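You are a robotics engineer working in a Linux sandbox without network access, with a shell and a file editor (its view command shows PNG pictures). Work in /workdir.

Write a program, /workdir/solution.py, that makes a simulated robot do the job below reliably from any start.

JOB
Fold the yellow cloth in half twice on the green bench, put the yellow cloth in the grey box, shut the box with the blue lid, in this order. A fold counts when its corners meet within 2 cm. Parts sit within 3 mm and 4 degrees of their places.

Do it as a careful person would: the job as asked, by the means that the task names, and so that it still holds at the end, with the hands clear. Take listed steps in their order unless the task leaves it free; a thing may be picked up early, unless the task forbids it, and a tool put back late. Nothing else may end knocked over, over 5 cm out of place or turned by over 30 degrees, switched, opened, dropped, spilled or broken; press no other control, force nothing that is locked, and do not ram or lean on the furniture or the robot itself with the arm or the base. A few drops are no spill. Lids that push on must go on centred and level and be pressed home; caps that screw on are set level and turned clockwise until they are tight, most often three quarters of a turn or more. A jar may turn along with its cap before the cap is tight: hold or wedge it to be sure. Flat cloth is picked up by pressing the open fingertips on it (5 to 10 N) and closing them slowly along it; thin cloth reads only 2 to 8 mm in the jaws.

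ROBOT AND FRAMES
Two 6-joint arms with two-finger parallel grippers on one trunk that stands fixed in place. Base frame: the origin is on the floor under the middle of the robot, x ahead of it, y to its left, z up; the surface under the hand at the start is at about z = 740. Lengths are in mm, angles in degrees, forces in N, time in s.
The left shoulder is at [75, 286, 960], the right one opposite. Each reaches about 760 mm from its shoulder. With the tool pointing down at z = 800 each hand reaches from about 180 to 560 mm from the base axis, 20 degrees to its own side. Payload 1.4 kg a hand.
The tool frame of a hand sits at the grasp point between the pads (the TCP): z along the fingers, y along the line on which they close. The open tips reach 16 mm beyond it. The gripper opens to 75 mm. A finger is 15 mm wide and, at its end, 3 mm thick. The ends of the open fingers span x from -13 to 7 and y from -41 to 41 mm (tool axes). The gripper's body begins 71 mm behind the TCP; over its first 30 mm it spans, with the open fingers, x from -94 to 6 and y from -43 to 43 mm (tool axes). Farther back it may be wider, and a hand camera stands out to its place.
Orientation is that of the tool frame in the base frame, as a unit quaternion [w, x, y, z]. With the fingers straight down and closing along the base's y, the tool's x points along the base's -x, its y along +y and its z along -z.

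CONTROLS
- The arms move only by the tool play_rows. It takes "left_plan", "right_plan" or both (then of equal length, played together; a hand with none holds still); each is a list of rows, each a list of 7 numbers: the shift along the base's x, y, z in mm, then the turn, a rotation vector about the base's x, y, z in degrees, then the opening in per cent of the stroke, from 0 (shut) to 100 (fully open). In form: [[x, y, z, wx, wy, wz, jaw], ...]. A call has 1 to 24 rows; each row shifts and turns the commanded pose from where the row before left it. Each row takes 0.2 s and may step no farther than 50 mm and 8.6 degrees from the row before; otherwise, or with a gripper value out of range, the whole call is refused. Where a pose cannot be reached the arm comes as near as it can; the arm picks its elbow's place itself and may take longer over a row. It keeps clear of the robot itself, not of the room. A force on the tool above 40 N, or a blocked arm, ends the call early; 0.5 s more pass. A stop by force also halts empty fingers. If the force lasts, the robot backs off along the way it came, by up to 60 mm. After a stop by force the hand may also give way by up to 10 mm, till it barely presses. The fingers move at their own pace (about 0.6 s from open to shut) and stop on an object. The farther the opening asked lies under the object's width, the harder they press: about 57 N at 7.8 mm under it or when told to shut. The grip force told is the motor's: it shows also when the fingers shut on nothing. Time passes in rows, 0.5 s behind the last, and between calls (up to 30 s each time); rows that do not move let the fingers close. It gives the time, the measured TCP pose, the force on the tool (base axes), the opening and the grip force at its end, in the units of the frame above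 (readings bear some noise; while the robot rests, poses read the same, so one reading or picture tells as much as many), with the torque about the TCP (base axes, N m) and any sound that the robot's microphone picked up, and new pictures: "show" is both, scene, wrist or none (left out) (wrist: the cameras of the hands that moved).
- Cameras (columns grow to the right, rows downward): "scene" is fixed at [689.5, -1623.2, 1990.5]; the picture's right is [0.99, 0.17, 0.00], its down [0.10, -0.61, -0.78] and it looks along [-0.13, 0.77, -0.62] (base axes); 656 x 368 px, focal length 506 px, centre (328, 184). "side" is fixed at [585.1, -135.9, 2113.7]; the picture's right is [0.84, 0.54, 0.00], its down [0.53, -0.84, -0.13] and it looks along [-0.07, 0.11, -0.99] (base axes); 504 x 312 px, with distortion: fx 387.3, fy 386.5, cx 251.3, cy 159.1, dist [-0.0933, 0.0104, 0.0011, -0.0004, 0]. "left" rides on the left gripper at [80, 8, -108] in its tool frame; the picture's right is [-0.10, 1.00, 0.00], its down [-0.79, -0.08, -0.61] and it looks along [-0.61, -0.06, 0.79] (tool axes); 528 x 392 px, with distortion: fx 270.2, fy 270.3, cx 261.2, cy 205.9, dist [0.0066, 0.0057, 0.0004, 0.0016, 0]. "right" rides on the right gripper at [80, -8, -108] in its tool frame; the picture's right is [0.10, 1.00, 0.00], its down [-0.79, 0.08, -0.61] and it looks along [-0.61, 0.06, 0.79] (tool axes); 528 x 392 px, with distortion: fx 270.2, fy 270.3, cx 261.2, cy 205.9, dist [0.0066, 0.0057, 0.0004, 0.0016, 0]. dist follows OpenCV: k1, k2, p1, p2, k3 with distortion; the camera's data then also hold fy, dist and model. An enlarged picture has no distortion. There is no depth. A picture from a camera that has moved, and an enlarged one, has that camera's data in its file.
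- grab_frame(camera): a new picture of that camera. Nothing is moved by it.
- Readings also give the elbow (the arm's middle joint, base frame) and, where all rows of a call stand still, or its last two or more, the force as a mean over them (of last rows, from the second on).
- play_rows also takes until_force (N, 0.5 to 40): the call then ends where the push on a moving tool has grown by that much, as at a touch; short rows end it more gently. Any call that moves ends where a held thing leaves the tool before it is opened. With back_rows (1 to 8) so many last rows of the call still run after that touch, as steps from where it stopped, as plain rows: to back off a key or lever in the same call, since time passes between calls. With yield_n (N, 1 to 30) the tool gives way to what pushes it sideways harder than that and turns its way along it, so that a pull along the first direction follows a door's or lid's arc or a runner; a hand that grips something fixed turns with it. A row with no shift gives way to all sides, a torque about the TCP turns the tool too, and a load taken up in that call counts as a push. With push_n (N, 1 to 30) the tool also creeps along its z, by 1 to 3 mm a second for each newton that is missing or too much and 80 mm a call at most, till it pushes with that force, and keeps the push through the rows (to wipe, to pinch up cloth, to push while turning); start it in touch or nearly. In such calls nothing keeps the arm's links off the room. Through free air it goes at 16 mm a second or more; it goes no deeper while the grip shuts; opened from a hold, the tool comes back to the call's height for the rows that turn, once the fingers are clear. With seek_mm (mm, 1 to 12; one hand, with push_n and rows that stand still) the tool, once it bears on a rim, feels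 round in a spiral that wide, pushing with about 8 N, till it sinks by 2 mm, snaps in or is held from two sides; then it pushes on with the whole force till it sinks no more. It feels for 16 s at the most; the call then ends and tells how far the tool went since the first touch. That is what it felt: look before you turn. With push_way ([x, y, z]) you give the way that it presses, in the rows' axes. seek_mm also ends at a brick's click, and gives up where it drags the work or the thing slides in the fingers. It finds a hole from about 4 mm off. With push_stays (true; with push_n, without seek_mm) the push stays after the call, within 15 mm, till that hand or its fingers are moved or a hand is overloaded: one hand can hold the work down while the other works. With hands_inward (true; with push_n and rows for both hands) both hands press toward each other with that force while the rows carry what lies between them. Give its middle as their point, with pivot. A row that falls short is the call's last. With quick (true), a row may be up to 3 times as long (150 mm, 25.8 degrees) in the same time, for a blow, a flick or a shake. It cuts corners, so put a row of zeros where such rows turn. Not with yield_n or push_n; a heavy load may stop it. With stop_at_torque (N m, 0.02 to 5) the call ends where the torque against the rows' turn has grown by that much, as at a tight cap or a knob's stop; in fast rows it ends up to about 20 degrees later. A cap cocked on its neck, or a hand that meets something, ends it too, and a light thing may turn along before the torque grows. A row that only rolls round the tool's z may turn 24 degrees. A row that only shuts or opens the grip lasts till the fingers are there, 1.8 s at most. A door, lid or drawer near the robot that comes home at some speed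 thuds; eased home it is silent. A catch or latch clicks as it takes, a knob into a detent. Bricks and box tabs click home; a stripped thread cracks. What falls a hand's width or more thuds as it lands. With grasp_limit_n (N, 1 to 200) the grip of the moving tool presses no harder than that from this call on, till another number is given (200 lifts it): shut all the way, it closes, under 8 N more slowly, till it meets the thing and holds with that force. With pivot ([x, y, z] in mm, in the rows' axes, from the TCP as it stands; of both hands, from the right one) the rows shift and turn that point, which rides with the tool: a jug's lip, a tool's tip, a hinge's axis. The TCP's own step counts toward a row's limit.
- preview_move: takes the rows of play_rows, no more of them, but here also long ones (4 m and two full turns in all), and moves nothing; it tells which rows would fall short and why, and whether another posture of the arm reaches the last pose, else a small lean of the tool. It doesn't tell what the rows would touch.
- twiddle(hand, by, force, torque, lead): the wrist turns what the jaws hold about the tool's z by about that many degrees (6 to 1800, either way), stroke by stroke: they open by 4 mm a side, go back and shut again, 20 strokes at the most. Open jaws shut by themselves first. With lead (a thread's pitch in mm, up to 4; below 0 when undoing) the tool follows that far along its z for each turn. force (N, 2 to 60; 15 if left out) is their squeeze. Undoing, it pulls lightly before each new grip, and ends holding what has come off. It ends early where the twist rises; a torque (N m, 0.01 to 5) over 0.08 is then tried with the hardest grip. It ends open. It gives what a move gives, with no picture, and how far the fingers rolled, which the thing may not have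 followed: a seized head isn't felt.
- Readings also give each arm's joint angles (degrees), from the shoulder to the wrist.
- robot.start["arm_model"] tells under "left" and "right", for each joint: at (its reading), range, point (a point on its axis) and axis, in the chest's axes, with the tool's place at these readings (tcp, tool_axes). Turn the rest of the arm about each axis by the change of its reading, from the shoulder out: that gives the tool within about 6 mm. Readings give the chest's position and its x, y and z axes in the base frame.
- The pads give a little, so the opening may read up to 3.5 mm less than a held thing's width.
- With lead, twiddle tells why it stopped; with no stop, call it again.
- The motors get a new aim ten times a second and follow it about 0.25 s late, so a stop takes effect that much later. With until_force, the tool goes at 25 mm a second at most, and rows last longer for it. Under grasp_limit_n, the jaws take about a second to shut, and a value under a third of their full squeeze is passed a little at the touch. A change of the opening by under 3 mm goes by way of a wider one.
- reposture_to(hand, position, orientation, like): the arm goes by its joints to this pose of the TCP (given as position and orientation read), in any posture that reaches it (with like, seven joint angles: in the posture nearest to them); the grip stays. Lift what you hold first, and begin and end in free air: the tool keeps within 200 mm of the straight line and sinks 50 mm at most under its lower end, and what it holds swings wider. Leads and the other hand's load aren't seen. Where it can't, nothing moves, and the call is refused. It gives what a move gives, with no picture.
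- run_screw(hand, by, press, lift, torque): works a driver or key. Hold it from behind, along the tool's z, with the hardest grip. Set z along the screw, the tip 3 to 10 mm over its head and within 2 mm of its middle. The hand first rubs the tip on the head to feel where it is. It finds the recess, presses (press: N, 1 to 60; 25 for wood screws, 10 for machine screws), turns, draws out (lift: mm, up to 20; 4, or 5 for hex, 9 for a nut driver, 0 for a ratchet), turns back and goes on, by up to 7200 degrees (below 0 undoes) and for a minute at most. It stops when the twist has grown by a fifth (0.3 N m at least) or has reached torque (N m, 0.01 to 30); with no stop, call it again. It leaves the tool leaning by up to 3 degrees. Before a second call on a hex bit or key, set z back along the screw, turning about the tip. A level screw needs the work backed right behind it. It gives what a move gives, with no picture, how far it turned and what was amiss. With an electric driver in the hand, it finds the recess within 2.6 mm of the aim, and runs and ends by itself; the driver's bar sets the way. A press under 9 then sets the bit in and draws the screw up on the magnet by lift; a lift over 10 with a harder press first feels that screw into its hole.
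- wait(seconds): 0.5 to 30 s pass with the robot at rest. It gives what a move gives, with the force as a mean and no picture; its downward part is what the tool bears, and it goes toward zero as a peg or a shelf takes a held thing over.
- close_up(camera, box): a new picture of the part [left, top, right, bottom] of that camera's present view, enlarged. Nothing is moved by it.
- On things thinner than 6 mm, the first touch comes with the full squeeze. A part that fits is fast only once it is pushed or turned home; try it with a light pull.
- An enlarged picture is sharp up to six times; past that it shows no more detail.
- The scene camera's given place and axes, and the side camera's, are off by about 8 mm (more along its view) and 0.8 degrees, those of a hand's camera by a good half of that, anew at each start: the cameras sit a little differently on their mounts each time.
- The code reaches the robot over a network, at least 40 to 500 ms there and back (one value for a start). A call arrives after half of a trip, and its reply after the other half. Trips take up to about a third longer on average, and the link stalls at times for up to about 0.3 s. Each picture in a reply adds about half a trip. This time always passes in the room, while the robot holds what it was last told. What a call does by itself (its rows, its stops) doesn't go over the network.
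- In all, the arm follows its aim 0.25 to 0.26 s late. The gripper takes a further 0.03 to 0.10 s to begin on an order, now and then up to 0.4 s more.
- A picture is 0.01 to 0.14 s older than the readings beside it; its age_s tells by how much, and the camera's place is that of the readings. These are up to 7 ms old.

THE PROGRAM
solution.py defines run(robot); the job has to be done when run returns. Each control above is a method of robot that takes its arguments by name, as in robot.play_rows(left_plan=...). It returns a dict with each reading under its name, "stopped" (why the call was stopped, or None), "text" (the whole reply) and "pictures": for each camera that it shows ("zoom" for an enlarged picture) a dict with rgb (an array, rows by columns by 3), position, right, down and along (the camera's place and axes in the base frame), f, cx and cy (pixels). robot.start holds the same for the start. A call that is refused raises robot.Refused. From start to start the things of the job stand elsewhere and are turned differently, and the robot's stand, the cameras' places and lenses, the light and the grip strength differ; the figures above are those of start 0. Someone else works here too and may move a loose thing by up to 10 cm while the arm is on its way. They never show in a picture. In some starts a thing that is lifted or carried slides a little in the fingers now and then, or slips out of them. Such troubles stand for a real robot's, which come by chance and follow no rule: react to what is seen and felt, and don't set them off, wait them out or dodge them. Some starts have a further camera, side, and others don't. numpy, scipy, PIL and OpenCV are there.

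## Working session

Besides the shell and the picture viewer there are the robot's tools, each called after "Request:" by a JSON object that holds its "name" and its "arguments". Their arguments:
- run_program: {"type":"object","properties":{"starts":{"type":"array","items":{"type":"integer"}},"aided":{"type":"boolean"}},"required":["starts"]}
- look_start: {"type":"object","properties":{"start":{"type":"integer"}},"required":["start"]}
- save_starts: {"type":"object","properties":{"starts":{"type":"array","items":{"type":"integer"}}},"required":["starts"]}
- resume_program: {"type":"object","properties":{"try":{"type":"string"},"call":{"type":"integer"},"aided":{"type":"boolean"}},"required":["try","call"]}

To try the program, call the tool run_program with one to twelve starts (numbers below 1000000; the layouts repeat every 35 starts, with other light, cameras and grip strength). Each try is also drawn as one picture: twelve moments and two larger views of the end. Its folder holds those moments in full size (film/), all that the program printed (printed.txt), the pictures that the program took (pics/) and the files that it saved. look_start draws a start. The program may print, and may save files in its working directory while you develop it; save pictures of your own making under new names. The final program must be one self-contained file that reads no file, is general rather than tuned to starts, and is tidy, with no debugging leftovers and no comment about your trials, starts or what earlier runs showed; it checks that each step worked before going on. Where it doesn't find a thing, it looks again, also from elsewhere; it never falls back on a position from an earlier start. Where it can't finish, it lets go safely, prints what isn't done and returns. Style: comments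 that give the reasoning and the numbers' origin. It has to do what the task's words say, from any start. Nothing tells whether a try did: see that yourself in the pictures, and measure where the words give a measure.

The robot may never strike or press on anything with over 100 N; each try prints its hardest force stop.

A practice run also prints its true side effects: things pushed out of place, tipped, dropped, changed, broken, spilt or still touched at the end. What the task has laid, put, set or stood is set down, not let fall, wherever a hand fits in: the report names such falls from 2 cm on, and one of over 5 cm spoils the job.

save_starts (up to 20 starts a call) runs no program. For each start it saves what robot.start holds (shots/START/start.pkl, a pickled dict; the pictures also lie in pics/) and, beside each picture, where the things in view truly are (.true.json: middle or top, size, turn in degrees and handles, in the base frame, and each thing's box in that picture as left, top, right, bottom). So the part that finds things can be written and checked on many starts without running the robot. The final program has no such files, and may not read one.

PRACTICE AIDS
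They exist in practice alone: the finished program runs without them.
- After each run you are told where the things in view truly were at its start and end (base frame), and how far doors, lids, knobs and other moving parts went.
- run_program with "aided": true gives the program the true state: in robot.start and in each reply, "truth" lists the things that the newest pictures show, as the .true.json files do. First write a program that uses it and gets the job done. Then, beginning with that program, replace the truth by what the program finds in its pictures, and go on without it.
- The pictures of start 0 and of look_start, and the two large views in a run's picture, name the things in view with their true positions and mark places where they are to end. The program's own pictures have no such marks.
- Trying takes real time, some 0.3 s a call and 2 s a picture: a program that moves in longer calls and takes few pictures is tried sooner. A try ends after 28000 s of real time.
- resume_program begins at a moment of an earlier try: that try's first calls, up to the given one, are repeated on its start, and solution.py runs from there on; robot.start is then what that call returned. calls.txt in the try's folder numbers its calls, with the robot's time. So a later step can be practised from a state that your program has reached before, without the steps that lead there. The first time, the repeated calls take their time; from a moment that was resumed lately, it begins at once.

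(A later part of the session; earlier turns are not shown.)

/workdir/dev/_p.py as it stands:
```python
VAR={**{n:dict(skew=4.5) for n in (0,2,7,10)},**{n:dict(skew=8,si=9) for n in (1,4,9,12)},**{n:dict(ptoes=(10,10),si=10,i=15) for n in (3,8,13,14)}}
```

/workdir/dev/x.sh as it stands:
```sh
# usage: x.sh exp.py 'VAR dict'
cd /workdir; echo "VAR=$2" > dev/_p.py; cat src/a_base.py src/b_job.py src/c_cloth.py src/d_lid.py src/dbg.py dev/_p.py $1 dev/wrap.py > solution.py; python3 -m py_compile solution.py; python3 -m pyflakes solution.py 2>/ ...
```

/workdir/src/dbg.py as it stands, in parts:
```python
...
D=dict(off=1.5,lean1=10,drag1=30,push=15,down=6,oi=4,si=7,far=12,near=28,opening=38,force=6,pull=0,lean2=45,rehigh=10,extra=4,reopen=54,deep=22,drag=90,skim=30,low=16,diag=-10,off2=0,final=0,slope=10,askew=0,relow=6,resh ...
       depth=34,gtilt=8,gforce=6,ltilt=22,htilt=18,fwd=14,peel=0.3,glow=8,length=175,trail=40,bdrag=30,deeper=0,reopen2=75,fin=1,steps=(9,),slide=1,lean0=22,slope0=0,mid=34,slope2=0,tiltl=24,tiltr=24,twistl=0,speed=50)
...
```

```bash
cd /workdir && cat src/dbg.py; cat dev/l.sh; cat dev/ev.py; ls runs | tail -5
```

```text
import pickle, builtins, time
np.set_printoptions(precision=1,suppress=True,linewidth=220,legacy='1.25')
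_LOG=open('log.txt','w'); _N=[0]; _T={}
def note(*a): builtins.print(*[round(float(x),2) if isinstance(x,(float,np.floating)) else x for x in a],file=_LOG,flush=True)
def keep(rgb,tag):
    _N[0]+=1; cv2.imwrite(f'z{_N[0]:02d}_{tag}.png',rgb[...,::-1])
def snap(rig,arm,tag):
    v=rig.look(arm); keep(v.rgb,tag+'_'+arm.name[0]); return v
def show(rig,tag,arms=None,goal=None):
    for a in arms or rig.arms:
        g=''
        if goal: G=goal[a]; g=('err',a.tip()-G[0],turn_vector(a.pose()[1]@G[1].T))
        note(tag,a.name[0],rig.reply['time_s'],a.tip(),*g,'F',a.force,'w',a.width)
def zoom(rig,cam,P,mm,tag=''):
    p=rig.start0['pictures'][cam]
    c=View(p).pixels(P)[0]; r=mm*p['f']/np.linalg.norm(np.array(P)-p['position']); h,w=p['rgb'].shape[:2]
    rr=rig.robot.close_up(camera=cam,box=[int(max(0,c[0]-r)),int(max(0,c[1]-r*.7)),int(min(w,c[0]+r)),int(min(h,c[1]+r*.7))])
    keep(rr['pictures']['zoom']['rgb'],tag)
def truth(rig,tag):
    r=rig.robot.grab_frame(camera='right')
    for t in r.get('truth',[]):
        if t['name'] in('blue lid','grey box'): note('  truth',tag,t['name'],t['centre'],t['yaw'],t['tilt'],t['foot_top_z'])
class Counter:
    def __init__(s,robot): s._r=robot; s.n=0; s.t=0
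    def __getattr__(s,k):
        v=getattr(s._r,k)
        if callable(v) and k!='Refused':
            def f(**kw):
                s.n+=1; r=v(**kw); s.t=r.get('time_s',s.t)
                for t in r.get('truth',[]):
                    if 'centre' in t:
                        o=_T.get(t['name'])
                        if o is None or np.linalg.norm(np.array(o)-t['centre'])>(1.5 if t['name']=='grey box' else 8):
                            note('  [moved]',s.n,s.t,t['name'],t['centre'],t.get('yaw','')); _T[t['name']]=t['centre']
                snd=[l for l in r.get('text','').split('\n') if 'sound' in l or 'heard' in l]
                if snd: note('  [sound]',s.n,s.t,snd)
                return r
            return f
        return v
def begin(rig):
    rig.start0=rig.robot.start; rig.robot=Counter(rig.robot); note('cameras',rig.fixed)
def checkpoint(rig,name,**kw):
    rig.hold(rig.arms[:1],[rig.arms[0].jaw])
    st={k:v for k,v in rig.start0.items()}; st['pictures']={c:{k:(v if k!='rgb' else np.zeros_like(v)) for k,v in p.items()} for c,p in st['pictures'].items()}
    pickle.dump(dict(start=st,arms=[(a.errors,a.command,a.jaw) for a in rig.arms],bench=rig.bench,free=rig.free,places=rig.places,n=rig.robot.n,kw=kw),open(f'{name}_{rig.robot.n}.ck','wb'))
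    note('CHECKPOINT',name,'call',rig.robot.n)
def resume(robot):
    import base64,zlib,types
    d=pickle.loads(zlib.decompress(base64.b64decode(CK)))
    rig=Rig(types.SimpleNamespace(start=d['start'])); rig.robot=Counter(robot); rig.robot.n=d['n']; rig.bench=d['bench']; rig.reply=robot.start
    rig.start0=d['start']; rig.free=d['free']; rig.places=d['places']
    for a,(e,c,j) in zip(rig.arms,d['arms']): a.errors,a.command,a.jaw=e,c,j; a.read(robot.start); a.adrift=False
    return rig,d['kw']
def draw(rig,views,sheet,tag,marks=(),size=220):
    c=sheet.middle; g=np.stack(np.meshgrid(np.arange(size,-size,-1.),np.arange(size,-size,-1.),2.0,indexing='ij'),-1)[:,:,0]+c
    for v in views:
        px=v.pixels(g).reshape(2*size,2*size,2).astype(np.float32)
        im=cv2.remap(v.rgb,px[...,0],px[...,1],cv2.INTER_CUBIC)
        P=lambda p:(int(size-(p[1]-c[1])),int(size-(p[0]-c[0])))
        for k in range(4):
            for t in np.linspace(0,1,21): cv2.circle(im,P(sheet.on_edge(k,t)),1,(255,0,0),-1)
        for m in marks: cv2.circle(im,P(m),3,(0,0,255),-1)
        keep(im,tag+'_'+(v.arm.name[0] if v.arm else 'f'))
def closeup(rig,arm,P,tag,z=3,half=45,step=.2):
    v=View(rig.start0['pictures'][arm.name],arm); c=v.pixels(P)[0]
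    r=half*1.5*v.focal/np.linalg.norm(P-v.place)
    box=[int(max(0,c[0]-r)),int(max(0,c[1]-r)),int(min(528,c[0]+r)),int(min(392,c[1]+r))]
    if box[2]-box[0]<20 or box[3]-box[1]<20: return
    pic=rig.robot.close_up(camera=arm.name,box=box)['pictures']['zoom']; w=View(pic,arm)
    ax=np.arange(half,-half,-step); g=np.stack(np.meshgrid(ax,ax,z,indexing='ij'),-1)[:,:,0]+P
    px=w.pixels(g).reshape(len(ax),len(ax),2).astype(np.float32); im=cv2.remap(w.rgb,px[...,0],px[...,1],cv2.INTER_CUBIC)
    n=int(10/step); im=np.clip(im.astype(np.float32)*2.6-1.6*cv2.GaussianBlur(im,(0,0),1.2/step),0,255).astype(np.uint8); im[n//2::n,n//2::n]=(255,0,0); im[n//2+1::n,n//2::n]=(255,0,0); im[n//2::n,n//2+1::n]=(255,0,0); im[n//2+1::n,n//2+1::n]=(255,0,0); keep(im,tag)
def corner_views(rig,sheet,folds,loose):
    if not folds: return
    k=sheet.facing(loose); P=sorted((sheet.corners[k],sheet.corners[(k+1)%4]),key=lambda p:-p[1])
    if folds==1:
        goals={a:viewpoint(a,p,240,-30*a.side,-5,14) for a,p in zip(rig.arms,P)}
        view_from(rig,goals)
        for a,p in zip(rig.arms,P): closeup(rig,a,p,'Xc1',half=35)
    else:
        a=rig.right
        rig.travel({rig.left:rig.home(rig.left),a:viewpoint(a,sheet.middle+[-10,0,0],320,0,-12,18)},75)
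        closeup(rig,a,sheet.middle,'Xpacket',half=110,step=.4)
        side=getattr(rig,'open_side',None)
        if side:
            a=rig.left if side>0 else rig.right; w=rig.way; o=np.cross(UP,w)*side; C=max(sheet.corners,key=lambda p:p@(w+o))
            rig.travel({rig.right:rig.home(rig.right)})
            rig.travel(eased({a:(C-25*w+10*o+45*UP,hand_axes(bearing(w)-80*side,25))}),75)
            v=View(rig.start0['pictures'][a.name],a); c=v.pixels(C)[0]; r=35*v.focal/np.linalg.norm(C-v.place)
            pic=rig.robot.close_up(camera=a.name,box=[int(max(0,c[0]-r)),int(max(0,c[1]-r)),int(min(528,c[0]+r)),int(min(392,c[1]+r))])['pictures']['zoom']
            im=pic['rgb'].copy(); w=View(pic,a)
            for p in w.pixels([C+i*rig.way+j*o+4*UP for i in range(-40,41,10) for j in range(-40,41,10)]): cv2.circle(im,(int(p[0]),int(p[1])),2,(255,0,0),-1)
            keep(im[::-1,::-1],'Xside')
def box_view(rig):
    a=rig.right; B=rig.places['box']
    rig.travel({a:viewpoint(a,B+[-10,0,-30],330,0,-12,18)},75)
    closeup(rig,a,B+[0,0,-41],'Xbox',half=105,step=.4)
def underside(rig,P):
    pass
def tipzoom(rig,arm,tag,w=70):
    v=View(rig.start0['pictures'][arm.name],arm); c=v.pixels(arm.tip())[0]
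    pic=rig.robot.close_up(camera=arm.name,box=[int(c[0]-w*1.1),int(max(0,c[1]-w*1.2)),int(c[0]+w*1.1),int(min(392,c[1]+w*0.7))])['pictures']['zoom']
    keep(pic['rgb'][::-1,::-1],tag+'_'+arm.name[0])
LAYOUTS={0: [379.0, -26.0, 392.0, 344.0], 1: [479.0, -72.0, 436.0, 246.0], 2: [447.0, -26.0, 412.0, 326.0], 3: [392.0, 21.0, 432.0, 356.0], 4: [375.0, 2.0, 519.0, 420.0], 5: [485.0, -31.0, 489.0, 315.0], 6: [558.0, -131.0, 626.0, 242.0], 7: [515.0, -38.0, 479.0, 251.0], 8: [514.0, -42.0, 570.0, 317.0], 9: [396.0, -46.0, 459.0, 301.0], 10: [380.0, -56.0, 454.0, 301.0], 11: [448.0, -67.0, 377.0, 327.0], 12: [458.0, -19.0, 472.0, 371.0], 13: [426.0, -17.0, 504.0, 355.0], 14: [416.0, -40.0, 440.0, 389.0], 15: [434.0, -15.0, 448.0, 346.0], 16: [424.0, -136.0, 404.0, 256.0], 17: [499.0, -89.0, 532.0, 323.0], 18: [547.0, -85.0, 544.0, 221.0], 19: [464.0, -10.0, 498.0, 382.0], 20: [449.0, 33.0, 538.0, 372.0], 21: [493.0, -42.0, 443.0, 329.0], 22: [412.0, -37.0, 371.0, 266.0], 23: [369.0, -37.0, 507.0, 324.0], 24: [454.0, -19.0, 629.0, 313.0], 25: [417.0, -14.0, 407.0, 409.0], 26: [469.0, -140.0, 509.0, 220.0], 27: [583.0, 47.0, 559.0, 362.0], 28: [524.0, 39.0, 567.0, 370.0], 29: [447.0, -70.0, 516.0, 322.0], 30: [489.0, -28.0, 411.0, 296.0], 31: [427.0, -10.0, 512.0, 299.0], 32: [478.0, -69.0, 513.0, 307.0], 33: [400.0, 29.0, 527.0, 418.0], 34: [455.0, -25.0, 583.0, 277.0]}
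def which(robot):
    if 'truth' not in robot.start: return -1
    t={k['name']:k for k in robot.start['truth']}; c=[*t['yellow cloth']['centre'][:2],*t['blue lid']['centre'][:2]]
    return min(LAYOUTS,key=lambda n:np.abs(np.array(LAYOUTS[n])-c).sum())

def rect(rig,arm,C,u,w,half,step,z=3,sharp=True):
    """rectified close-up round C; picture up = u, picture left = w"""
    v=View(rig.start0['pictures'][arm.name],arm); px=v.pixels([C+a*half*u+b*half*w for a in(-1,1) for b in(-1,1)])
    box=np.r_[np.maximum(px.min(0)-2,0),np.minimum(px.max(0)+2,[528,392])].astype(int).tolist(); n=int(2*half/step)
    if box[2]-box[0]<12 or box[3]-box[1]<12: return np.zeros((n,n,3),np.uint8)
    z_=View(rig.robot.close_up(camera=arm.name,box=box)['pictures']['zoom'],arm)
    ax=half-step*np.arange(n); g=C+ax[:,None,None]*u+ax[None,:,None]*w+z*UP
    px=z_.pixels(g).reshape(n,n,2).astype(np.float32); im=cv2.remap(z_.rgb,px[...,0],px[...,1],cv2.INTER_CUBIC)
    im=np.clip(im.astype(np.float32)*2.4-1.4*cv2.GaussianBlur(im,(0,0),5),0,255).astype(np.uint8)
    for a in np.arange(5,2*half,10):
        for b in np.arange(5,2*half,10): i,j=int(a/step),int(b/step); im[i:i+2,j:j+2]=(255,0,0)
    return im
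_E=[]
def ev_add(im):
    _E.append(cv2.resize(im,(int(300*im.shape[1]/im.shape[0]),300),interpolation=cv2.INTER_AREA)); cv2.imwrite('ev.png',np.hstack(_E)[...,::-1])
def ev_strip(rig,s):
    a=rig.left; k=s.facing(heading(135)); n=s.normals[k]; al=np.cross(n,UP); ims=[]
    rig.travel({rig.right:rig.home(rig.right),a:viewpoint(a,s.on_edge(k)+10*n,250,bearing(-n),0,14)},75)
    for C in (s.corners[k]-8*al,s.on_edge(k),s.corners[(k+1)%4]+8*al): ims.append(rect(rig,a,C-5*n,al,n,25,.25,2))
    ev_add(np.vstack(ims))
def ev_packet(rig,s):
    a=rig.right; f=P['final']; X=heading(f); Y=heading(90+f)
    rig.travel({rig.left:rig.home(rig.left),a:viewpoint(a,s.middle+[0,-20,0],330,0,-12,18)},75)
    ev_add(rect(rig,a,s.middle,X,Y,105,.5))
    a=rig.left; C=max(s.corners,key=lambda p:p@(X+Y)); rig.travel({rig.right:rig.home(rig.right)})
    rig.travel(eased({a:(C-25*X+10*Y+45*UP,hand_axes(-100+f,22))}),75)
    ev_add(rect(rig,a,C-12*X-12*Y,X,Y,35,.2))
def ev_box(rig):
    a=rig.right; B=rig.places['box'][0]-41*UP; Y=heading(90)
    rig.travel({a:viewpoint(a,B+[-10,0,10],330,0,-12,18)},75)
    ev_add(rect(rig,a,B,AHEAD,Y,105,.5))
    C=np.array([66 if P['spine']==1 else -66,66,0])
    rig.travel({a:viewpoint(a,B+C,200,0,-22,14)},75)
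    ev_add(rect(rig,a,B+C,AHEAD,Y,35,.2))
def hang(rig,f,drop):
    if not P.get('stages'): return
    a=rig.left; X=heading(f); Y=heading(f+90); C=a.tip()+15*Y-drop*UP
    v=View(rig.start0['pictures'][a.name],a); c=v.pixels(C)[0]; r=45*v.focal/np.linalg.norm(C-v.place)
    pic=rig.robot.close_up(camera=a.name,box=[int(max(0,c[0]-r)),int(max(0,c[1]-r)),int(min(528,c[0]+r)),int(min(392,c[1]+r))])['pictures']['zoom']
    ev_add(pic['rgb'])
def stage(rig,f,d):
    if not P.get('stages'): return
    a=rig.left; X=heading(f); Y=heading(f+90); C=a.tip()*[1,1,0]+UP*rig.bench+d*X
    ev_add(rect(rig,a,C,X,Y,45,.25))
def ez(rig,arm,w=95):
    if not P.get('ez'): return
    v=View(rig.start0['pictures'][arm.name],arm); c=v.pixels(arm.tip())[0]
    pic=rig.robot.close_up(camera=arm.name,box=[int(c[0]-w),int(max(0,c[1]-w*1.3)),int(c[0]+w),int(min(392,c[1]+w*0.7))])['pictures']['zoom']
    ev_add(pic['rgb'])
def ev_packet(rig,s,B=None):
    a=rig.right; f=0 if B is not None else P['final']; X=heading(f); Y=heading(90+f); M=s.middle if B is None else B
    rig.travel({rig.left:rig.home(rig.left),a:viewpoint(a,M+[0,-10,0],330,0,-12,18)},75)
    ev_add(rect(rig,a,M,X,Y,105,.5))
    C=max(s.corners,key=lambda p:p@(X+Y))-10*(X+Y) if B is None else B+68*(X-Y)
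    rig.travel({a:viewpoint(a,C,200,30 if B is None else -30,-15,18)},75)
    ev_add(rect(rig,a,C,X,Y,35,.2,5))
def ev_box(rig): ev_packet(rig,None,rig.places['box'][0]-41*UP)
def cz(rig,arm,C,mm):
    v=View(rig.start0['pictures'][arm.name],arm); c=v.pixels(C)[0]; r=mm*v.focal/np.linalg.norm(C-v.place)
    box=[int(max(0,c[0]-r)),int(max(0,c[1]-r)),int(min(528,c[0]+r)),int(min(392,c[1]+r))]
    if box[2]-box[0]<12 or box[3]-box[1]<12: return ev_add(np.zeros((300,300,3),np.uint8))
    pic=rig.robot.close_up(camera=arm.name,box=box)['pictures']['zoom']; im=pic['rgb']; w=View(pic,arm)
    im=np.clip(im.astype(np.float32)*2.4-1.4*cv2.GaussianBlur(im,(0,0),5),0,255).astype(np.uint8)
    L=int(20*w.focal/np.linalg.norm(C-w.place)); im[-14:-10,10:10+L]=(255,0,0); ev_add(im)
def ev_fin(rig,way):
    if not P.get('fin'): return
    a=rig.left; C=rig.right.tip()+18*heading(way)
    for d,yaw,tilt in((150,way-105,35),(150,way-90,35),(180,way-90,35),(180,way-75,30)):
        g={a:(C-d*heading(yaw)+10*UP,hand_axes(yaw,tilt))}
        if a.reaches(*g[a]) and rig.allows([g]): break
    rig.travel(g,75); cz(rig,a,C,45); rig.travel({a:rig.home(a)})
def ev_spike(rig,C):
    a=rig.left; yaw=-70; rig.travel({rig.right:rig.home(rig.right)})
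    g=eased({a:(C-70*heading(yaw)+35*UP,hand_axes(yaw,38))})
    rig.travel(raised(g,60),75); rig.move([g],80); cz(rig,a,C+10*UP,45); _E[-1]=_E[-1][::-1,::-1]; rig.move([raised(g,80)],80); rig.travel({a:rig.home(a)})
def overhead(rig,M,tag):
    p=rig.start0['pictures']['side']; c=View(p).pixels(M)[0]; r=135*p['f']/np.linalg.norm(M-p['position'])
    v=View(rig.robot.close_up(camera='side',box=[int(c[0]-r),int(c[1]-r),int(c[0]+r),int(c[1]+r)])['pictures']['zoom'])
    ax=110-.5*np.arange(440); g=M+ax[:,None,None]*AHEAD+ax[None,:,None]*heading(90)+8*UP
    px=v.pixels(g).reshape(440,440,2).astype(np.float32); cv2.imwrite(f'o_{tag}.png',cv2.remap(v.rgb,px[...,0],px[...,1],cv2.INTER_CUBIC)[...,::-1])
def relays(rig,site,size,span,path):
    if not P.get('relays'): return path
    import json
    def pic(n,v):
        overhead(rig,(rig.left.tip()+rig.right.tip())/2*[1,1,0]+UP*rig.bench+75*AHEAD,n); note('RELAY',json.dumps([n,v,rig.left.width,rig.right.width]))
    pic(0,{}); base=dict(P); R=np.random.default_rng(int(abs(rig.start0['pictures']['scene']['position'][0])*1000)+P.get('seed',0))
    for n in range(1,P['count']+1):
        for _ in range(6):
            v={k:x[R.integers(len(x))] for k,x in P['relays'].items()}
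            P.update(base); P.update(v); path=strip_path(rig,site,size,span)
            up=[pair(rig,site+[x,0,z],0,span,(24,24),22) for x,z in((-20,70),(30,130),(70,175))]
            if rig.allows([eased(p) for p in up+path]): break
        else: break
        carry(rig,up+[path[0]],100)
        carry(rig,path[1:],P['speed']); pic(n,v)
    return path
D=dict(off=1.5,lean1=10,drag1=30,push=15,down=6,oi=4,si=7,far=12,near=28,opening=38,force=6,pull=0,lean2=45,rehigh=10,extra=4,reopen=54,deep=22,drag=90,skim=30,low=16,diag=-10,off2=0,final=0,slope=10,askew=0,relow=6,reshift=8,entry=-45,out=200,hang=170,cross=62,end=78,wiggle=0,twist=0,slack=0,
       depth=34,gtilt=8,gforce=6,ltilt=22,htilt=18,fwd=14,peel=0.3,glow=8,length=175,trail=40,bdrag=30,deeper=0,reopen2=75,fin=1,steps=(9,),slide=1,lean0=22,slope0=0,mid=34,slope2=0,tiltl=24,tiltr=24,twistl=0,speed=50)
def low_view(rig,a,C,direction,dist=170,high=85,mm=42):
    best=None
    for dd in (0,8,16,24,32):
      d=direction+dd*(1 if direction<-90 else 0)*a.side
      for yaw in d+np.array([0,15,-15,25,-25,32,-32]):
        for tilt in (30,20,38,10,0):
            rot=hand_axes(yaw,tilt); cam=C*[1,1,0]+UP*(rig.bench+high)-dist*heading(d); tip=cam+rot@(TIP-a.mount[0])
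            if tip[2]<rig.bench+32: cam=cam+UP*(rig.bench+32-tip[2]); tip=cam+rot@(TIP-a.mount[0])
            l=(C-cam)@(rot@a.mount[1]); u,v=l[:2]/l[2]
            if l[2]>0 and abs(u)<.72 and -.55<v<.1 and a.reaches(tip,rot,4):
                c=dd*2+cam[2]-rig.bench-high
                if best is None or c<best[0]: best=c,tip,rot
    if best is None: return ev_add(np.zeros((300,450,3),np.uint8))
    g={a:best[1:]}; rig.travel(raised(g,50),75); rig.move([g],90)
    v=View(rig.start0['pictures'][a.name],a); c=v.pixels(C+10*UP)[0]; r=mm*v.focal/((C-v.place)@v.axes[:,2])*1.2
    box=[int(max(0,c[0]-r)),int(max(0,c[1]-r)),int(min(528,c[0]+r)),int(min(392,c[1]+r))]
    w=View(rig.robot.close_up(camera=a.name,box=box)['pictures']['zoom'],a)
    s=unit(C+10*UP-w.place); R=unit(np.cross(s,UP)); U=np.cross(R,s); st=.18
    g_=C+10*UP+(mm-st*np.arange(int(2*mm/st)))[None,:,None]*-R+(27-st*np.arange(300))[:,None,None]*U
    px=w.pixels(g_).reshape(*g_.shape[:2],2).astype(np.float32); im=cv2.remap(w.rgb,px[...,0],px[...,1],cv2.INTER_CUBIC)
    im=np.clip(im.astype(np.float32)*2.6-1.6*cv2.GaussianBlur(im,(0,0),6),0,255).astype(np.uint8)
    for k in range(0,im.shape[1]-2,1):
        if int(k*st/10)!=int((k+1)*st/10): im[-12:,k:k+2]=(255,0,0); im[:6,k:k+2]=(255,0,0)
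    cv2.putText(im,f'{bearing(s):.0f} {np.degrees(np.arcsin(-s[2])):.0f}',(im.shape[1]-90,24),0,.6,(255,255,255),1)
    ev_add(im); rig.move([raised(g,60)],90)
def ev_corner(rig,s):
    a=rig.left; X=heading(P['final']); Y=heading(P['final']+90); C=max(s.corners,key=lambda p:p@(X+Y))-10*(X+Y)
    rig.travel({rig.right:rig.home(rig.right),a:rig.home(a)})
    overhead(rig,s.middle,'e'); im=cv2.imread('o_e.png')[...,::-1]; ev_add(np.clip(im*3.-2.*cv2.GaussianBlur(im,(0,0),3),0,255).astype(np.uint8))
    low_view(rig,a,C,-90+P['final']); rig.travel({a:rig.home(a)})

def ev_strip(rig,s):
    a=rig.left; k=s.facing(heading(135)); n=s.normals[k]; al=np.cross(n,UP); ims=[]
    rig.travel({rig.right:rig.home(rig.right),a:viewpoint(a,s.on_edge(k)+10*n,250,bearing(-n),0,14)},75)
    for C in (s.corners[k]-8*al,s.on_edge(k),s.corners[(k+1)%4]+8*al): ims.append(rect(rig,a,C-5*n,al,n,25,.25,2))
    ev_add(np.hstack([i[:,:140] for i in ims]))

D.update(sa=0,sb=0,sc=0,slope1=0,skim1=15,mid1=30,low1=16,slack1=0,slack1a=0,twist1=0,toe1=0,speed1=50)
def over_tile(rig,M,u,w,half=32,step=.4):
    p=rig.start0['pictures']['side']; c=View(p).pixels(M)[0]; r=80*p['f']/np.linalg.norm(M-p['position'])
    v=View(rig.robot.close_up(camera='side',box=[int(c[0]-r),int(c[1]-r),int(c[0]+r),int(c[1]+r)])['pictures']['zoom'])
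    G=lambda M,h,st:(M+(h-st*np.arange(int(2*h/st)))[:,None,None]*u+(h-st*np.arange(int(2*h/st)))[None,:,None]*w+3*UP)
    g=G(M,55,1.); y=v.at(v.yellow,v.pixels(g)).reshape(g.shape[:2]); pts=g[y]
    if len(pts): M=M+(np.percentile((pts-M)@u,99)-14)*u+(np.percentile((pts-M)@w,99)-14)*w
    g=G(M,half,step); px=v.pixels(g).reshape(*g.shape[:2],2).astype(np.float32); im=cv2.remap(v.rgb,px[...,0],px[...,1],cv2.INTER_CUBIC)
    return np.clip(im*3.5-2.5*cv2.GaussianBlur(im,(0,0),4),0,255).astype(np.uint8)
def strip_pic(rig,site,angle,size,tag):
    w=-heading(angle); al=heading(angle+90); M=site+w*size/4
    a=over_tile(rig,M+al*(size/2-10),al,w); b=over_tile(rig,M-al*(size/2-10),-al,w)
    im=np.vstack([a,b[::-1]]); cv2.putText(im,tag,(2,165),0,.45,(255,255,255),1); _N[0]+=1; cv2.imwrite(f's_{_N[0]:02d}.png',im[...,::-1])
def relays1(rig,site,angle,size,span,path):
    if not P.get('relays1'): return path
    strip_pic(rig,site,angle,size,'base'); base=dict(P)
    for v in P['relays1']:
        P.update(base); P.update(v); path=strip_laying(rig,site,angle,size,span)
        up=[pair(rig,site+x*heading(angle)+z*UP,angle,span,(10,10)) for x,z in((20,70),(-30,130),(-70,185))]
        if not rig.allows([eased(p) for p in up+path]): note('SKIP',v); continue
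        carry(rig,up+[path[0]],100)
        carry(rig,path[1:],P['speed1']); strip_pic(rig,site,angle,size,','.join(f'{k}={x}' for k,x in v.items()))
    return path

D.update(toes=(32,-16),toes2=(0,0),sa=20,sb=10,slope1=-15,open1=36,offs=(0.5,-1),reshift=-1,reopen=54,depth=32,steps=(0,8,7,6),all4=5.1,final=0,push=15)
class Done(BaseException): pass
def setup(rig):
    global P
    robot=rig.robot; begin(rig); V=VAR.get(which(robot),{}); R=np.random.default_rng(int(abs(robot.start['pictures']['scene']['position'][0])*1000)); V={**{k:v[R.integers(len(v))] for k,v in VAR.get('rand',{}).items()},**V}; P={**D,**VAR.get('all',{}),**V}; note('VAR',V)
def stage(rig,n,x):
    if n==1 and P.get('evs'): ev_strip(rig,x)
    if n==2:
        ev_corner(rig,x)
        if P.get('only2'): raise Done
    if n==3:
        grip,way=x; a=rig.right; M=rig.places['cloth']; rig.travel({a:rig.home(a)}); overhead(rig,M,'q'); im=cv2.imread('o_q.png')[...,::-1]; ev_add(np.clip(im*3.-2.*cv2.GaussianBlur(im,(0,0),3),0,255).astype(np.uint8))
        if P.get('spike'): ev_spike(rig,grip+18*heading(way))
        rig.travel(eased({a:(grip+70*UP,hand_axes(way,10))}),65)
    if n==4:
        ev_box(rig)
        if P.get('only4'): raise Done
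def tz(rig, arm, C=None, mm=42):
    C = arm.tip() * [1, 1, 0] + (rig.bench + 8) * UP if C is None else C
    v=View(rig.start0['pictures'][arm.name],arm); c=v.pixels(C)[0]; r=mm*v.focal/((C-v.place)@v.axes[:,2])
    pic=rig.robot.close_up(camera=arm.name,box=[int(max(0,c[0]-r)),int(max(0,c[1]-r*.75)),int(min(528,c[0]+r)),int(min(392,c[1]+r*.75))])['pictures']['zoom']; im=pic['rgb']
    im=np.clip(im.astype(np.float32)*2.6-1.6*cv2.GaussianBlur(im,(0,0),5),0,255).astype(np.uint8); ev_add(im[::-1,::-1])

D.update(i=13,f=4,h=25,slope=0,near=30,twist=0,slack=0)
def relays(rig,site,span,path):
    if not P.get('relays'): return path
    def pic(tag):
        im=over_tile(rig,site+rig.size/4*np.array([1,1,0])-[10,10,0],AHEAD,heading(90),30,.4); cv2.putText(im,tag,(2,145),0,.4,(255,255,255),1); _N[0]+=1; cv2.imwrite(f's_{_N[0]:02d}.png',im[...,::-1])
    pic('first'); base=dict(P)
    for v in P['relays']:
        P.update(base); P.update(v); path=packet_laying(rig,site,span)
        up=[pair(rig,site+[x,0,z],0,span,(24,24),22) for x,z in((-20,70),(30,120),(70,150))]
        if not rig.allows([eased(p) for p in up+path]): note('SKIP',v); _N[0]+=1; cv2.imwrite(f's_{_N[0]:02d}.png',np.zeros((150,150,3),np.uint8)); continue
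        carry(rig,up+[path[0]],100)
        carry(rig,path[1:],50); pic(','.join(f'{k}={x}' for k,x in v.items()))
    return path

D.update(along=0,skew=0,ptoes=(0,0))
def ev_corner(rig,s):
    a=rig.left; X=AHEAD; Y=heading(90); C=max(s.corners,key=lambda p:p@(X+Y))-10*(X+Y)
    rig.travel({rig.right:rig.home(rig.right),a:rig.home(a)})
    overhead(rig,s.middle,'e'); im=cv2.imread('o_e.png')[...,::-1]; ev_add(np.clip(im*3.-2.*cv2.GaussianBlur(im,(0,0),3),0,255).astype(np.uint8))
    im=over_tile(rig,C,X,Y,30,.2)
    for k in range(25,300,50):
        for j in range(25,300,50): im[k:k+3,j:j+3]=(255,0,0)
    ev_add(im)
    low_view(rig,a,C,-90); rig.travel({a:rig.home(a)})
cd /workdir; date; n=$(ls runs | tail -1 | cut -c1-3)
for d in $(ls -dv runs/${n}_*); do echo "${d##*start}: $(grep -E "$1" $d/log.txt | grep -v 'moved. [123] ' | sed -E 's/\.0\b//g; s/array//g; s/stopped in row//; s/the commanded pose is now the measured one//' | cut -c1-${W:-150} | tr '\n' '|')"; done
import sys,glob,cv2,numpy as np,os
runs=sorted(os.listdir('/workdir/runs')); n=sys.argv[1] if len(sys.argv)>1 and sys.argv[1]!='-' else runs[-1][:3]
ds=sorted(glob.glob(f'/workdir/runs/{n}_*'),key=lambda d:int(d.split('start')[-1]))
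if len(sys.argv)>2: ds=ds[int(sys.argv[2]):int(sys.argv[3])]
ims=[]
for d in ds:
    if os.path.exists(d+'/ev.png'):
        im=cv2.imread(d+'/ev.png'); im=cv2.resize(im,None,fx=float(os.environ.get("S",.7)),fy=float(os.environ.get("S",.7)),interpolation=cv2.INTER_AREA); cv2.putText(im,d.split('start')[-1],(3,20),0,0.7,(255,255,255),2); ims.append(im[:,:int(os.environ.get("X",1900))])
W=max(i.shape[1] for i in ims); ims=[np.pad(i,((0,3),(0,W+4-i.shape[1]),(0,0))) for i in ims]
c=max(1,1750//W)
while len(ims)%c: ims.append(ims[0]*0)
cv2.imwrite('/workdir/dev/m.png',np.vstack([np.hstack(ims[k:k+c]) for k in range(0,len(ims),c)]))
081_start3
081_start4
081_start7
081_start8
081_start9
```

```bash
cd /workdir && W=110 bash dev/l.sh 'TROUBLE|^extents|^yaws|VAR'; S=.45 python3 dev/ev.py -
```

```text
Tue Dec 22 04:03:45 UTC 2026
0: VAR {'skew': 4.5}|yaws [4.5, 4.5] 134|extents [138, 152] 0.3 2.1|TROUBLE fold the fingers did not get both layers|
1: VAR {'skew': 8, 'si': 9}|yaws [8, 2] 135|extents [109, 155] 12.8 3.3|TROUBLE fold the fingers did not get both layers|
2: VAR {'skew': 4.5}|yaws [4.5, 4.5] 136|extents [116, 122] 3.7 7.1|
3: VAR {'ptoes': (10, 10), 'si': 10, 'i': 15}|yaws [10, 10] 135|extents [117, 120] 6.1 2.9|
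4: VAR {'skew': 8, 'si': 9}|yaws [8, 8] 136|extents [106, 119] 6.6 3.5|
7: VAR {'skew': 4.5}|yaws [4.5, -1.4] 133|extents [146, 154] 43.7 2.1|TROUBLE fold the fingers did not get both layers|
8: VAR {'ptoes': (10, 10), 'si': 10, 'i': 15}|yaws [10, 4] 139|extents [110, 131] 12.7 2|TROUBLE fold the fingers did not get both layers|
9: VAR {'skew': 8, 'si': 9}|yaws [8, 8] 135|extents [104, 134] 3.8 3.4|TROUBLE fold the fingers did not get both layers|
10: VAR {'skew': 4.5}|yaws [4.5, 4.5] 135|extents [117, 113] 3.9 3.2|
12: VAR {'skew': 8, 'si': 9}|yaws [8, 8] 134|extents [102, 125] 5.7 4.9|
13: VAR {'ptoes': (10, 10), 'si': 10, 'i': 15}|yaws [10, 10] 135|extents [120, 108] 4.4 2.4|
14: VAR {'ptoes': (10, 10), 'si': 10, 'i': 15}|yaws [10, 10] 134|extents [121, 131] 4.7 0|TROUBLE fold the fingers did not get both layers|
```

View /workdir/dev/m.png

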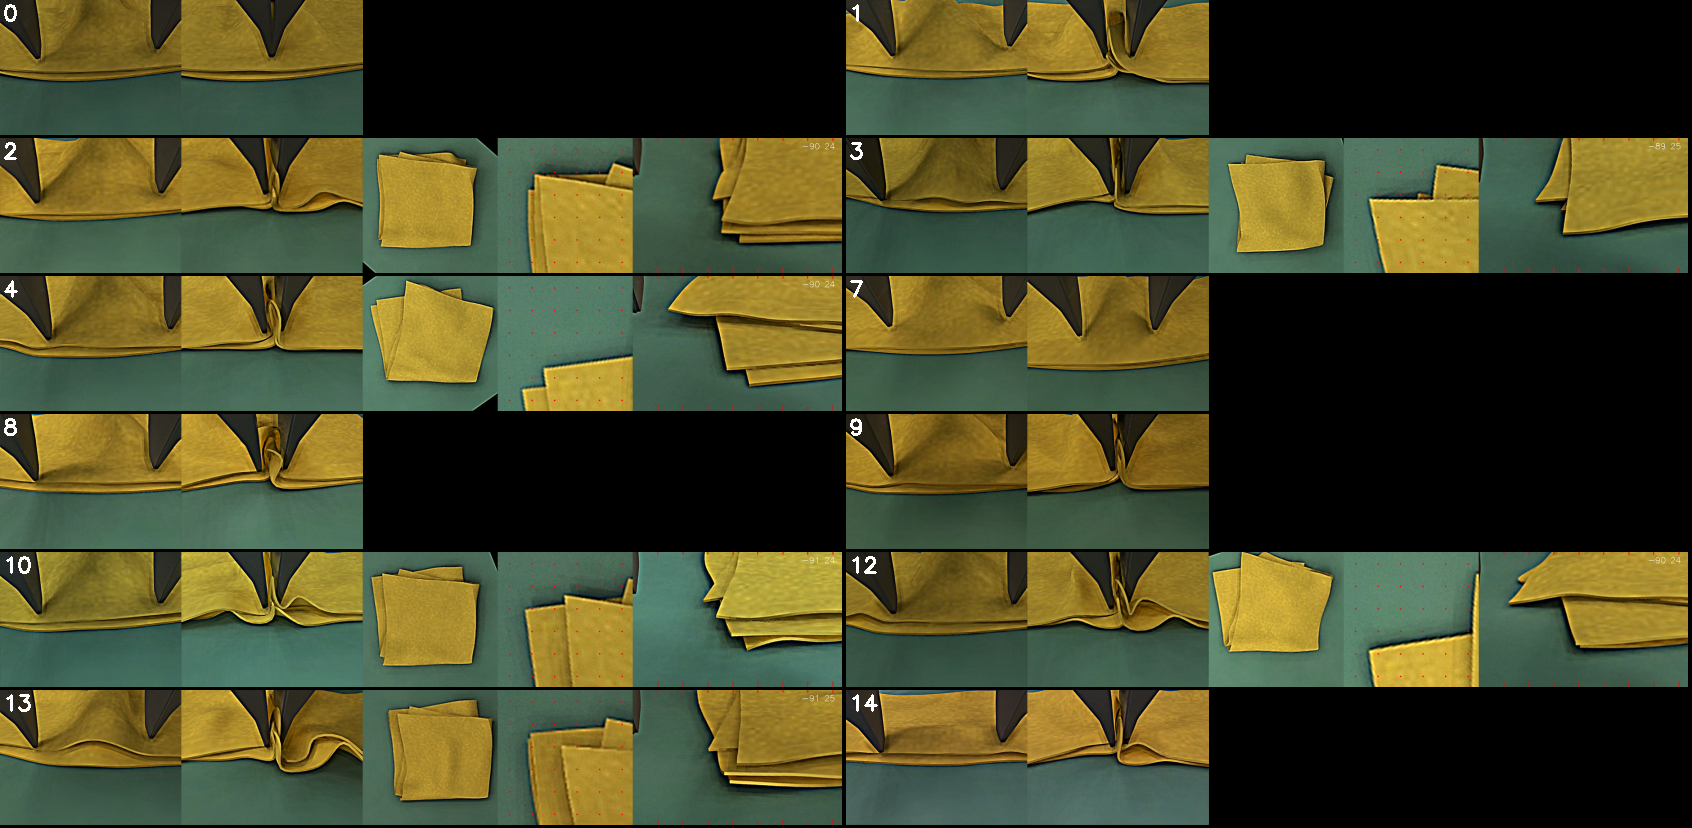

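```bash
cd /workdir && S=.45 python3 dev/ev.py 080
```

```text
(no output)
```

View /workdir/dev/m.png

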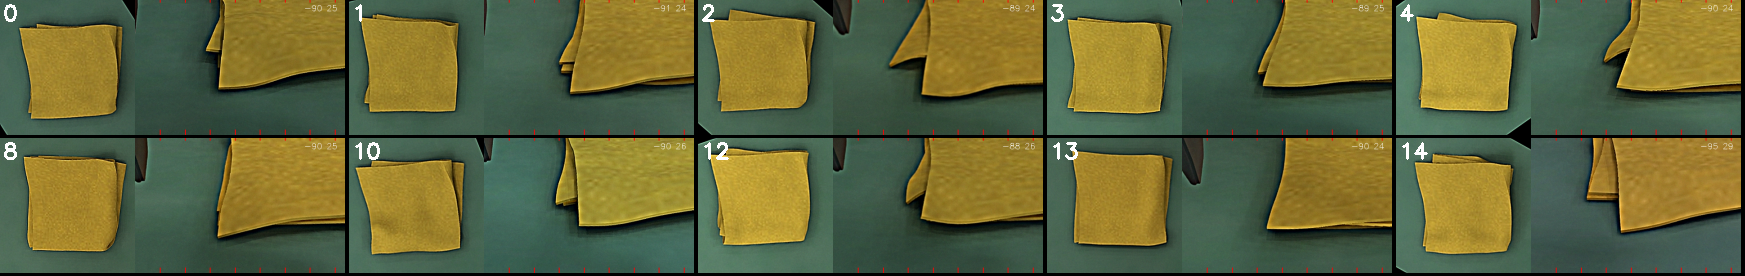

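```bash
cd /workdir && cat > dev/e.py <<'E'
def let_go(rig): raise Done
D.update(only4=1,diag=15,along=-2)
E
bash dev/x.sh dev/e.py "{**{k:dict(skew=2) for k in (0,2,4,8,10,13)},**{k:dict(skew=0,along=0) for k in (1,3,7,9,12,14)}}"
```

```text
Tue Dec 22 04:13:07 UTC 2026
```

Request:
{"name": "run_program", "arguments": {"starts": [0,1,2,3,4,7,8,9,10,12,13,14], "aided": true}}

```text
start 0: the program ran to its end; ended at 139 s after 71 calls; force stops 0; side effects: none; picture: runs/082_start0/film.png
truly, at the start (base frame, mm): yellow cloth middle [379.0, -26.0, 741.0]; green bench top [549.0, 0.0, 740.0], turned -90.0 degrees; box top [400.0, -320.0, 744.0], turned -90.0 degrees; blue lid middle [392.0, 344.0, 758.0], turned -119.0 degrees; grey box middle [400.0, -320.0, 762.0], turned -90.0 degrees
truly, at the end (base frame, mm): yellow cloth middle [423.0, 8.0, 744.0]; green bench top [549.0, 0.0, 740.0], turned -90.0 degrees; box top [400.0, -320.0, 744.0], turned -90.0 degrees; blue lid middle [392.0, 344.0, 758.0], turned -119.0 degrees; grey box middle [400.0, -320.0, 762.0], turned -90.0 degrees
fold: the fingers did not get both layers

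start 1: the program ran to its end; ended at 265 s after 142 calls; force stops 0; side effects: none; picture: runs/082_start1/film.png
truly, at the start (base frame, mm): yellow cloth middle [479.0, -72.0, 741.0]; green bench top [599.0, -50.0, 740.0], turned -90.0 degrees; box top [450.0, -370.0, 744.0], turned -90.0 degrees; blue lid middle [436.0, 246.0, 758.0], turned 1.0 degrees; grey box middle [450.0, -370.0, 762.0], turned -90.0 degrees
truly, at the end (base frame, mm): yellow cloth middle [470.0, -372.0, 763.0]; green bench top [599.0, -50.0, 740.0], turned -90.0 degrees; box top [450.0, -370.0, 744.0], turned -90.0 degrees; blue lid middle [436.0, 246.0, 758.0], turned 1.0 degrees; grey box middle [450.0, -370.0, 762.0], turned -90.0 degrees

start 2: the program ran to its end; ended at 266 s after 145 calls; force stops 0; side effects: none; picture: runs/082_start2/film.png
truly, at the start (base frame, mm): yellow cloth middle [447.0, -26.0, 741.0]; green bench top [549.0, -50.0, 740.0], turned -90.0 degrees; box top [400.0, -370.0, 744.0], turned -90.0 degrees; blue lid middle [412.0, 326.0, 758.0], turned -103.0 degrees; grey box middle [400.0, -370.0, 762.0], turned -90.0 degrees
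truly, at the end (base frame, mm): yellow cloth middle [399.0, -375.0, 755.0]; green bench top [549.0, -50.0, 740.0], turned -90.0 degrees; box top [400.0, -370.0, 744.0], turned -90.0 degrees; blue lid middle [412.0, 326.0, 758.0], turned -103.0 degrees; grey box middle [400.0, -370.0, 762.0], turned -90.0 degrees

start 3: the program ran to its end; ended at 279 s after 150 calls; force stops 0; side effects: none; picture: runs/082_start3/film.png
truly, at the start (base frame, mm): yellow cloth middle [392.0, 21.0, 741.0]; green bench top [549.0, 0.0, 740.0], turned -90.0 degrees; box top [400.0, -320.0, 744.0], turned -90.0 degrees; blue lid middle [432.0, 356.0, 758.0], turned 54.0 degrees; grey box middle [400.0, -320.0, 762.0], turned -90.0 degrees
truly, at the end (base frame, mm): yellow cloth middle [403.0, -329.0, 755.0]; green bench top [549.0, 0.0, 740.0], turned -90.0 degrees; box top [400.0, -320.0, 744.0], turned -90.0 degrees; blue lid middle [432.0, 356.0, 758.0], turned 54.0 degrees; grey box middle [400.0, -320.0, 762.0], turned -90.0 degrees

start 4: the program ran to its end; ended at 256 s after 141 calls; force stops 0; side effects: none; picture: runs/082_start4/film.png
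truly, at the start (base frame, mm): yellow cloth middle [375.0, 2.0, 741.0]; green bench top [549.0, 0.0, 740.0], turned -90.0 degrees; box top [400.0, -320.0, 744.0], turned -90.0 degrees; blue lid middle [519.0, 420.0, 758.0], turned 106.0 degrees; grey box middle [400.0, -320.0, 762.0], turned -90.0 degrees
truly, at the end (base frame, mm): yellow cloth middle [404.0, -327.0, 757.0]; green bench top [549.0, 0.0, 740.0], turned -90.0 degrees; box top [400.0, -320.0, 744.0], turned -90.0 degrees; blue lid middle [519.0, 420.0, 758.0], turned 106.0 degrees; grey box middle [400.0, -320.0, 762.0], turned -90.0 degrees

start 7: the program ran to its end; ended at 156 s after 69 calls; force stops 0; side effects: none; picture: runs/082_start7/film.png
truly, at the start (base frame, mm): yellow cloth middle [515.0, -38.0, 741.0]; green bench top [649.0, -50.0, 740.0], turned -90.0 degrees; box top [500.0, -370.0, 744.0], turned -90.0 degrees; blue lid middle [479.0, 251.0, 758.0], turned -159.0 degrees; grey box middle [500.0, -370.0, 762.0], turned -90.0 degrees
truly, at the end (base frame, mm): yellow cloth middle [489.0, -51.0, 745.0]; green bench top [649.0, -50.0, 740.0], turned -90.0 degrees; box top [500.0, -370.0, 744.0], turned -90.0 degrees; blue lid middle [479.0, 251.0, 758.0], turned -159.0 degrees; grey box middle [500.0, -370.0, 762.0], turned -90.0 degrees
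fold: the fingers did not get both layers

start 8: the program ran to its end; ended at 231 s after 133 calls; force stops 0; side effects: none; picture: runs/082_start8/film.png
truly, at the start (base frame, mm): yellow cloth middle [514.0, -42.0, 741.0]; green bench top [649.0, -50.0, 740.0], turned -90.0 degrees; box top [500.0, -370.0, 744.0], turned -90.0 degrees; blue lid middle [570.0, 317.0, 758.0], turned 94.0 degrees; grey box middle [500.0, -370.0, 762.0], turned -90.0 degrees
truly, at the end (base frame, mm): yellow cloth middle [509.0, -368.0, 758.0]; green bench top [649.0, -50.0, 740.0], turned -90.0 degrees; box top [500.0, -370.0, 744.0], turned -90.0 degrees; blue lid middle [570.0, 317.0, 758.0], turned 94.0 degrees; grey box middle [500.0, -370.0, 762.0], turned -90.0 degrees

start 9: the program ran to its end; ended at 276 s after 153 calls; force stops 0; side effects: none; picture: runs/082_start9/film.png
truly, at the start (base frame, mm): yellow cloth middle [396.0, -46.0, 741.0]; green bench top [549.0, 0.0, 740.0], turned -90.0 degrees; box top [400.0, -320.0, 744.0], turned -90.0 degrees; blue lid middle [459.0, 301.0, 758.0], turned -161.0 degrees; grey box middle [400.0, -320.0, 762.0], turned -90.0 degrees
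truly, at the end (base frame, mm): yellow cloth middle [409.0, -321.0, 758.0]; green bench top [549.0, 0.0, 740.0], turned -90.0 degrees; box top [400.0, -320.0, 744.0], turned -90.0 degrees; blue lid middle [459.0, 301.0, 758.0], turned -161.0 degrees; grey box middle [400.0, -320.0, 762.0], turned -90.0 degrees

start 10: the program ran to its end; ended at 260 s after 131 calls; force stops 0; side effects: none; picture: runs/082_start10/film.png
truly, at the start (base frame, mm): yellow cloth middle [380.0, -56.0, 741.0]; green bench top [549.0, -50.0, 740.0], turned -90.0 degrees; box top [400.0, -370.0, 744.0], turned -90.0 degrees; blue lid middle [454.0, 301.0, 758.0], turned 178.0 degrees; grey box middle [400.0, -370.0, 762.0], turned -90.0 degrees
truly, at the end (base frame, mm): yellow cloth middle [391.0, -376.0, 753.0]; green bench top [549.0, -50.0, 740.0], turned -90.0 degrees; box top [400.0, -370.0, 744.0], turned -90.0 degrees; blue lid middle [454.0, 301.0, 758.0], turned 178.0 degrees; grey box middle [400.0, -370.0, 762.0], turned -90.0 degrees

start 12: the program ran to its end; ended at 248 s after 137 calls; force stops 0; side effects: none; picture: runs/082_start12/film.png
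truly, at the start (base frame, mm): yellow cloth middle [458.0, -19.0, 741.0]; green bench top [599.0, 0.0, 740.0], turned -90.0 degrees; box top [450.0, -320.0, 744.0], turned -90.0 degrees; blue lid middle [472.0, 371.0, 758.0], turned 111.0 degrees; grey box middle [450.0, -320.0, 762.0], turned -90.0 degrees
truly, at the end (base frame, mm): yellow cloth middle [459.0, -316.0, 757.0]; green bench top [599.0, 0.0, 740.0], turned -90.0 degrees; box top [450.0, -320.0, 744.0], turned -90.0 degrees; blue lid middle [472.0, 371.0, 758.0], turned 111.0 degrees; grey box middle [450.0, -320.0, 762.0], turned -90.0 degrees

start 13: the program ran to its end; ended at 269 s after 149 calls; force stops 0; side effects: none; picture: runs/082_start13/film.png
truly, at the start (base frame, mm): yellow cloth middle [426.0, -17.0, 741.0]; green bench top [599.0, 0.0, 740.0], turned -90.0 degrees; box top [450.0, -320.0, 744.0], turned -90.0 degrees; blue lid middle [504.0, 355.0, 758.0], turned 124.0 degrees; grey box middle [450.0, -320.0, 762.0], turned -90.0 degrees
truly, at the end (base frame, mm): yellow cloth middle [463.0, -322.0, 761.0]; green bench top [599.0, 0.0, 740.0], turned -90.0 degrees; box top [450.0, -320.0, 744.0], turned -90.0 degrees; blue lid middle [504.0, 355.0, 758.0], turned 124.0 degrees; grey box middle [450.0, -320.0, 762.0], turned -90.0 degrees

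start 14: the program ran to its end; ended at 258 s after 145 calls; force stops 0; side effects: none; picture: runs/082_start14/film.png
truly, at the start (base frame, mm): yellow cloth middle [416.0, -40.0, 741.0]; green bench top [549.0, -50.0, 740.0], turned -90.0 degrees; box top [400.0, -370.0, 744.0], turned -90.0 degrees; blue lid middle [440.0, 389.0, 758.0], turned -97.0 degrees; grey box middle [400.0, -370.0, 762.0], turned -90.0 degrees
truly, at the end (base frame, mm): yellow cloth middle [417.0, -371.0, 758.0]; green bench top [549.0, -50.0, 740.0], turned -90.0 degrees; box top [400.0, -370.0, 744.0], turned -90.0 degrees; blue lid middle [440.0, 389.0, 758.0], turned -97.0 degrees; grey box middle [400.0, -370.0, 762.0], turned -90.0 degrees
```

```bash
cd /workdir && W=110 bash dev/l.sh 'TROUBLE|^extents|^yaws|VAR|gather|^corner'; S=.45 python3 dev/ev.py -
```

```text
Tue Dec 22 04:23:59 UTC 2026
0: VAR {'skew': 2}|yaws [2, 2] 135|extents [105, 133] 6.8 3.2|TROUBLE fold the fingers did not get both layers|
1: VAR {'skew': 0, 'along': 0}|yaws [0, 0] 129|extents [119, 112] 3.6 3.2|corner 49.08 [ 4.3 10.5  0. ] 15|gather 3.1|gather 4.4|gather 7.3|gather 7|
2: VAR {'skew': 2}|yaws [2, 2] 136|extents [117, 116] 4.4 4.6|corner 46.68 [5.2 6.8 0. ] 10|gather 3.6|gather 4.7|gather 5.6|gather 5.5|
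3: VAR {'skew': 0, 'along': 0}|yaws [0, 0] 135|extents [122, 114] 3.5 3.3|corner 44.1 [15.2 10.2  0. ] 15|gather 1.9|gather 3.4|gather 4|gather 5.7|gather 5.5|
4: VAR {'skew': 2}|yaws [2, 2] 136|extents [117, 130] 5.1 3|corner 45.08 [14.9  6.4  0. ] 20|gather 2.6|gather 4.2|gather 6|gather 6.7|
7: VAR {'skew': 0, 'along': 0}|yaws [0, 0] 134|extents [136, 137] 45.1 2.4|TROUBLE fold the fingers did not get both layers|
8: VAR {'skew': 2}|yaws [2, 2] 135|extents [113, 113] 6.9 3.3|corner 42.84 [ 7.4 12.5  0. ] 15|gather 4.1|gather 5.5|gather 6.2|
9: VAR {'skew': 0, 'along': 0}|yaws [0, 0] 134|extents [119, 116] 4.7 3|corner 46.38 [ 6.2 11.3  0. ] 15|gather 3.2|gather 4.7|gather 5.3|gather 5|gather 5.5|
10: VAR {'skew': 2}|yaws [2, 2] 136|extents [119, 121] 3.5 4.4|corner 48.88 [ 5.3 11.8  0. ] 10|gather 3.7|gather 5.2|gather 5.2|
12: VAR {'skew': 0, 'along': 0}|yaws [0, 0] 136|extents [122, 112] 6.2 3.8|corner 48.4 [9.3 4.1 0. ] 15|gather 4.3|gather 5.5|gather 6.4|
13: VAR {'skew': 2}|yaws [2, 2] 134|extents [125, 119] 6.9 3.1|corner 38.5 [ 2.5 13.7  0. ] 10|gather 2.9|gather 4.6|gather 6.3|gather 6.5|
14: VAR {'skew': 0, 'along': 0}|yaws [-0, 0] 134|extents [122, 115] 3.8 3|corner 41.7 [12.7  4.   0. ] 15|gather 2.4|gather 4.8|gather 6.2|gather 6.1|
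```

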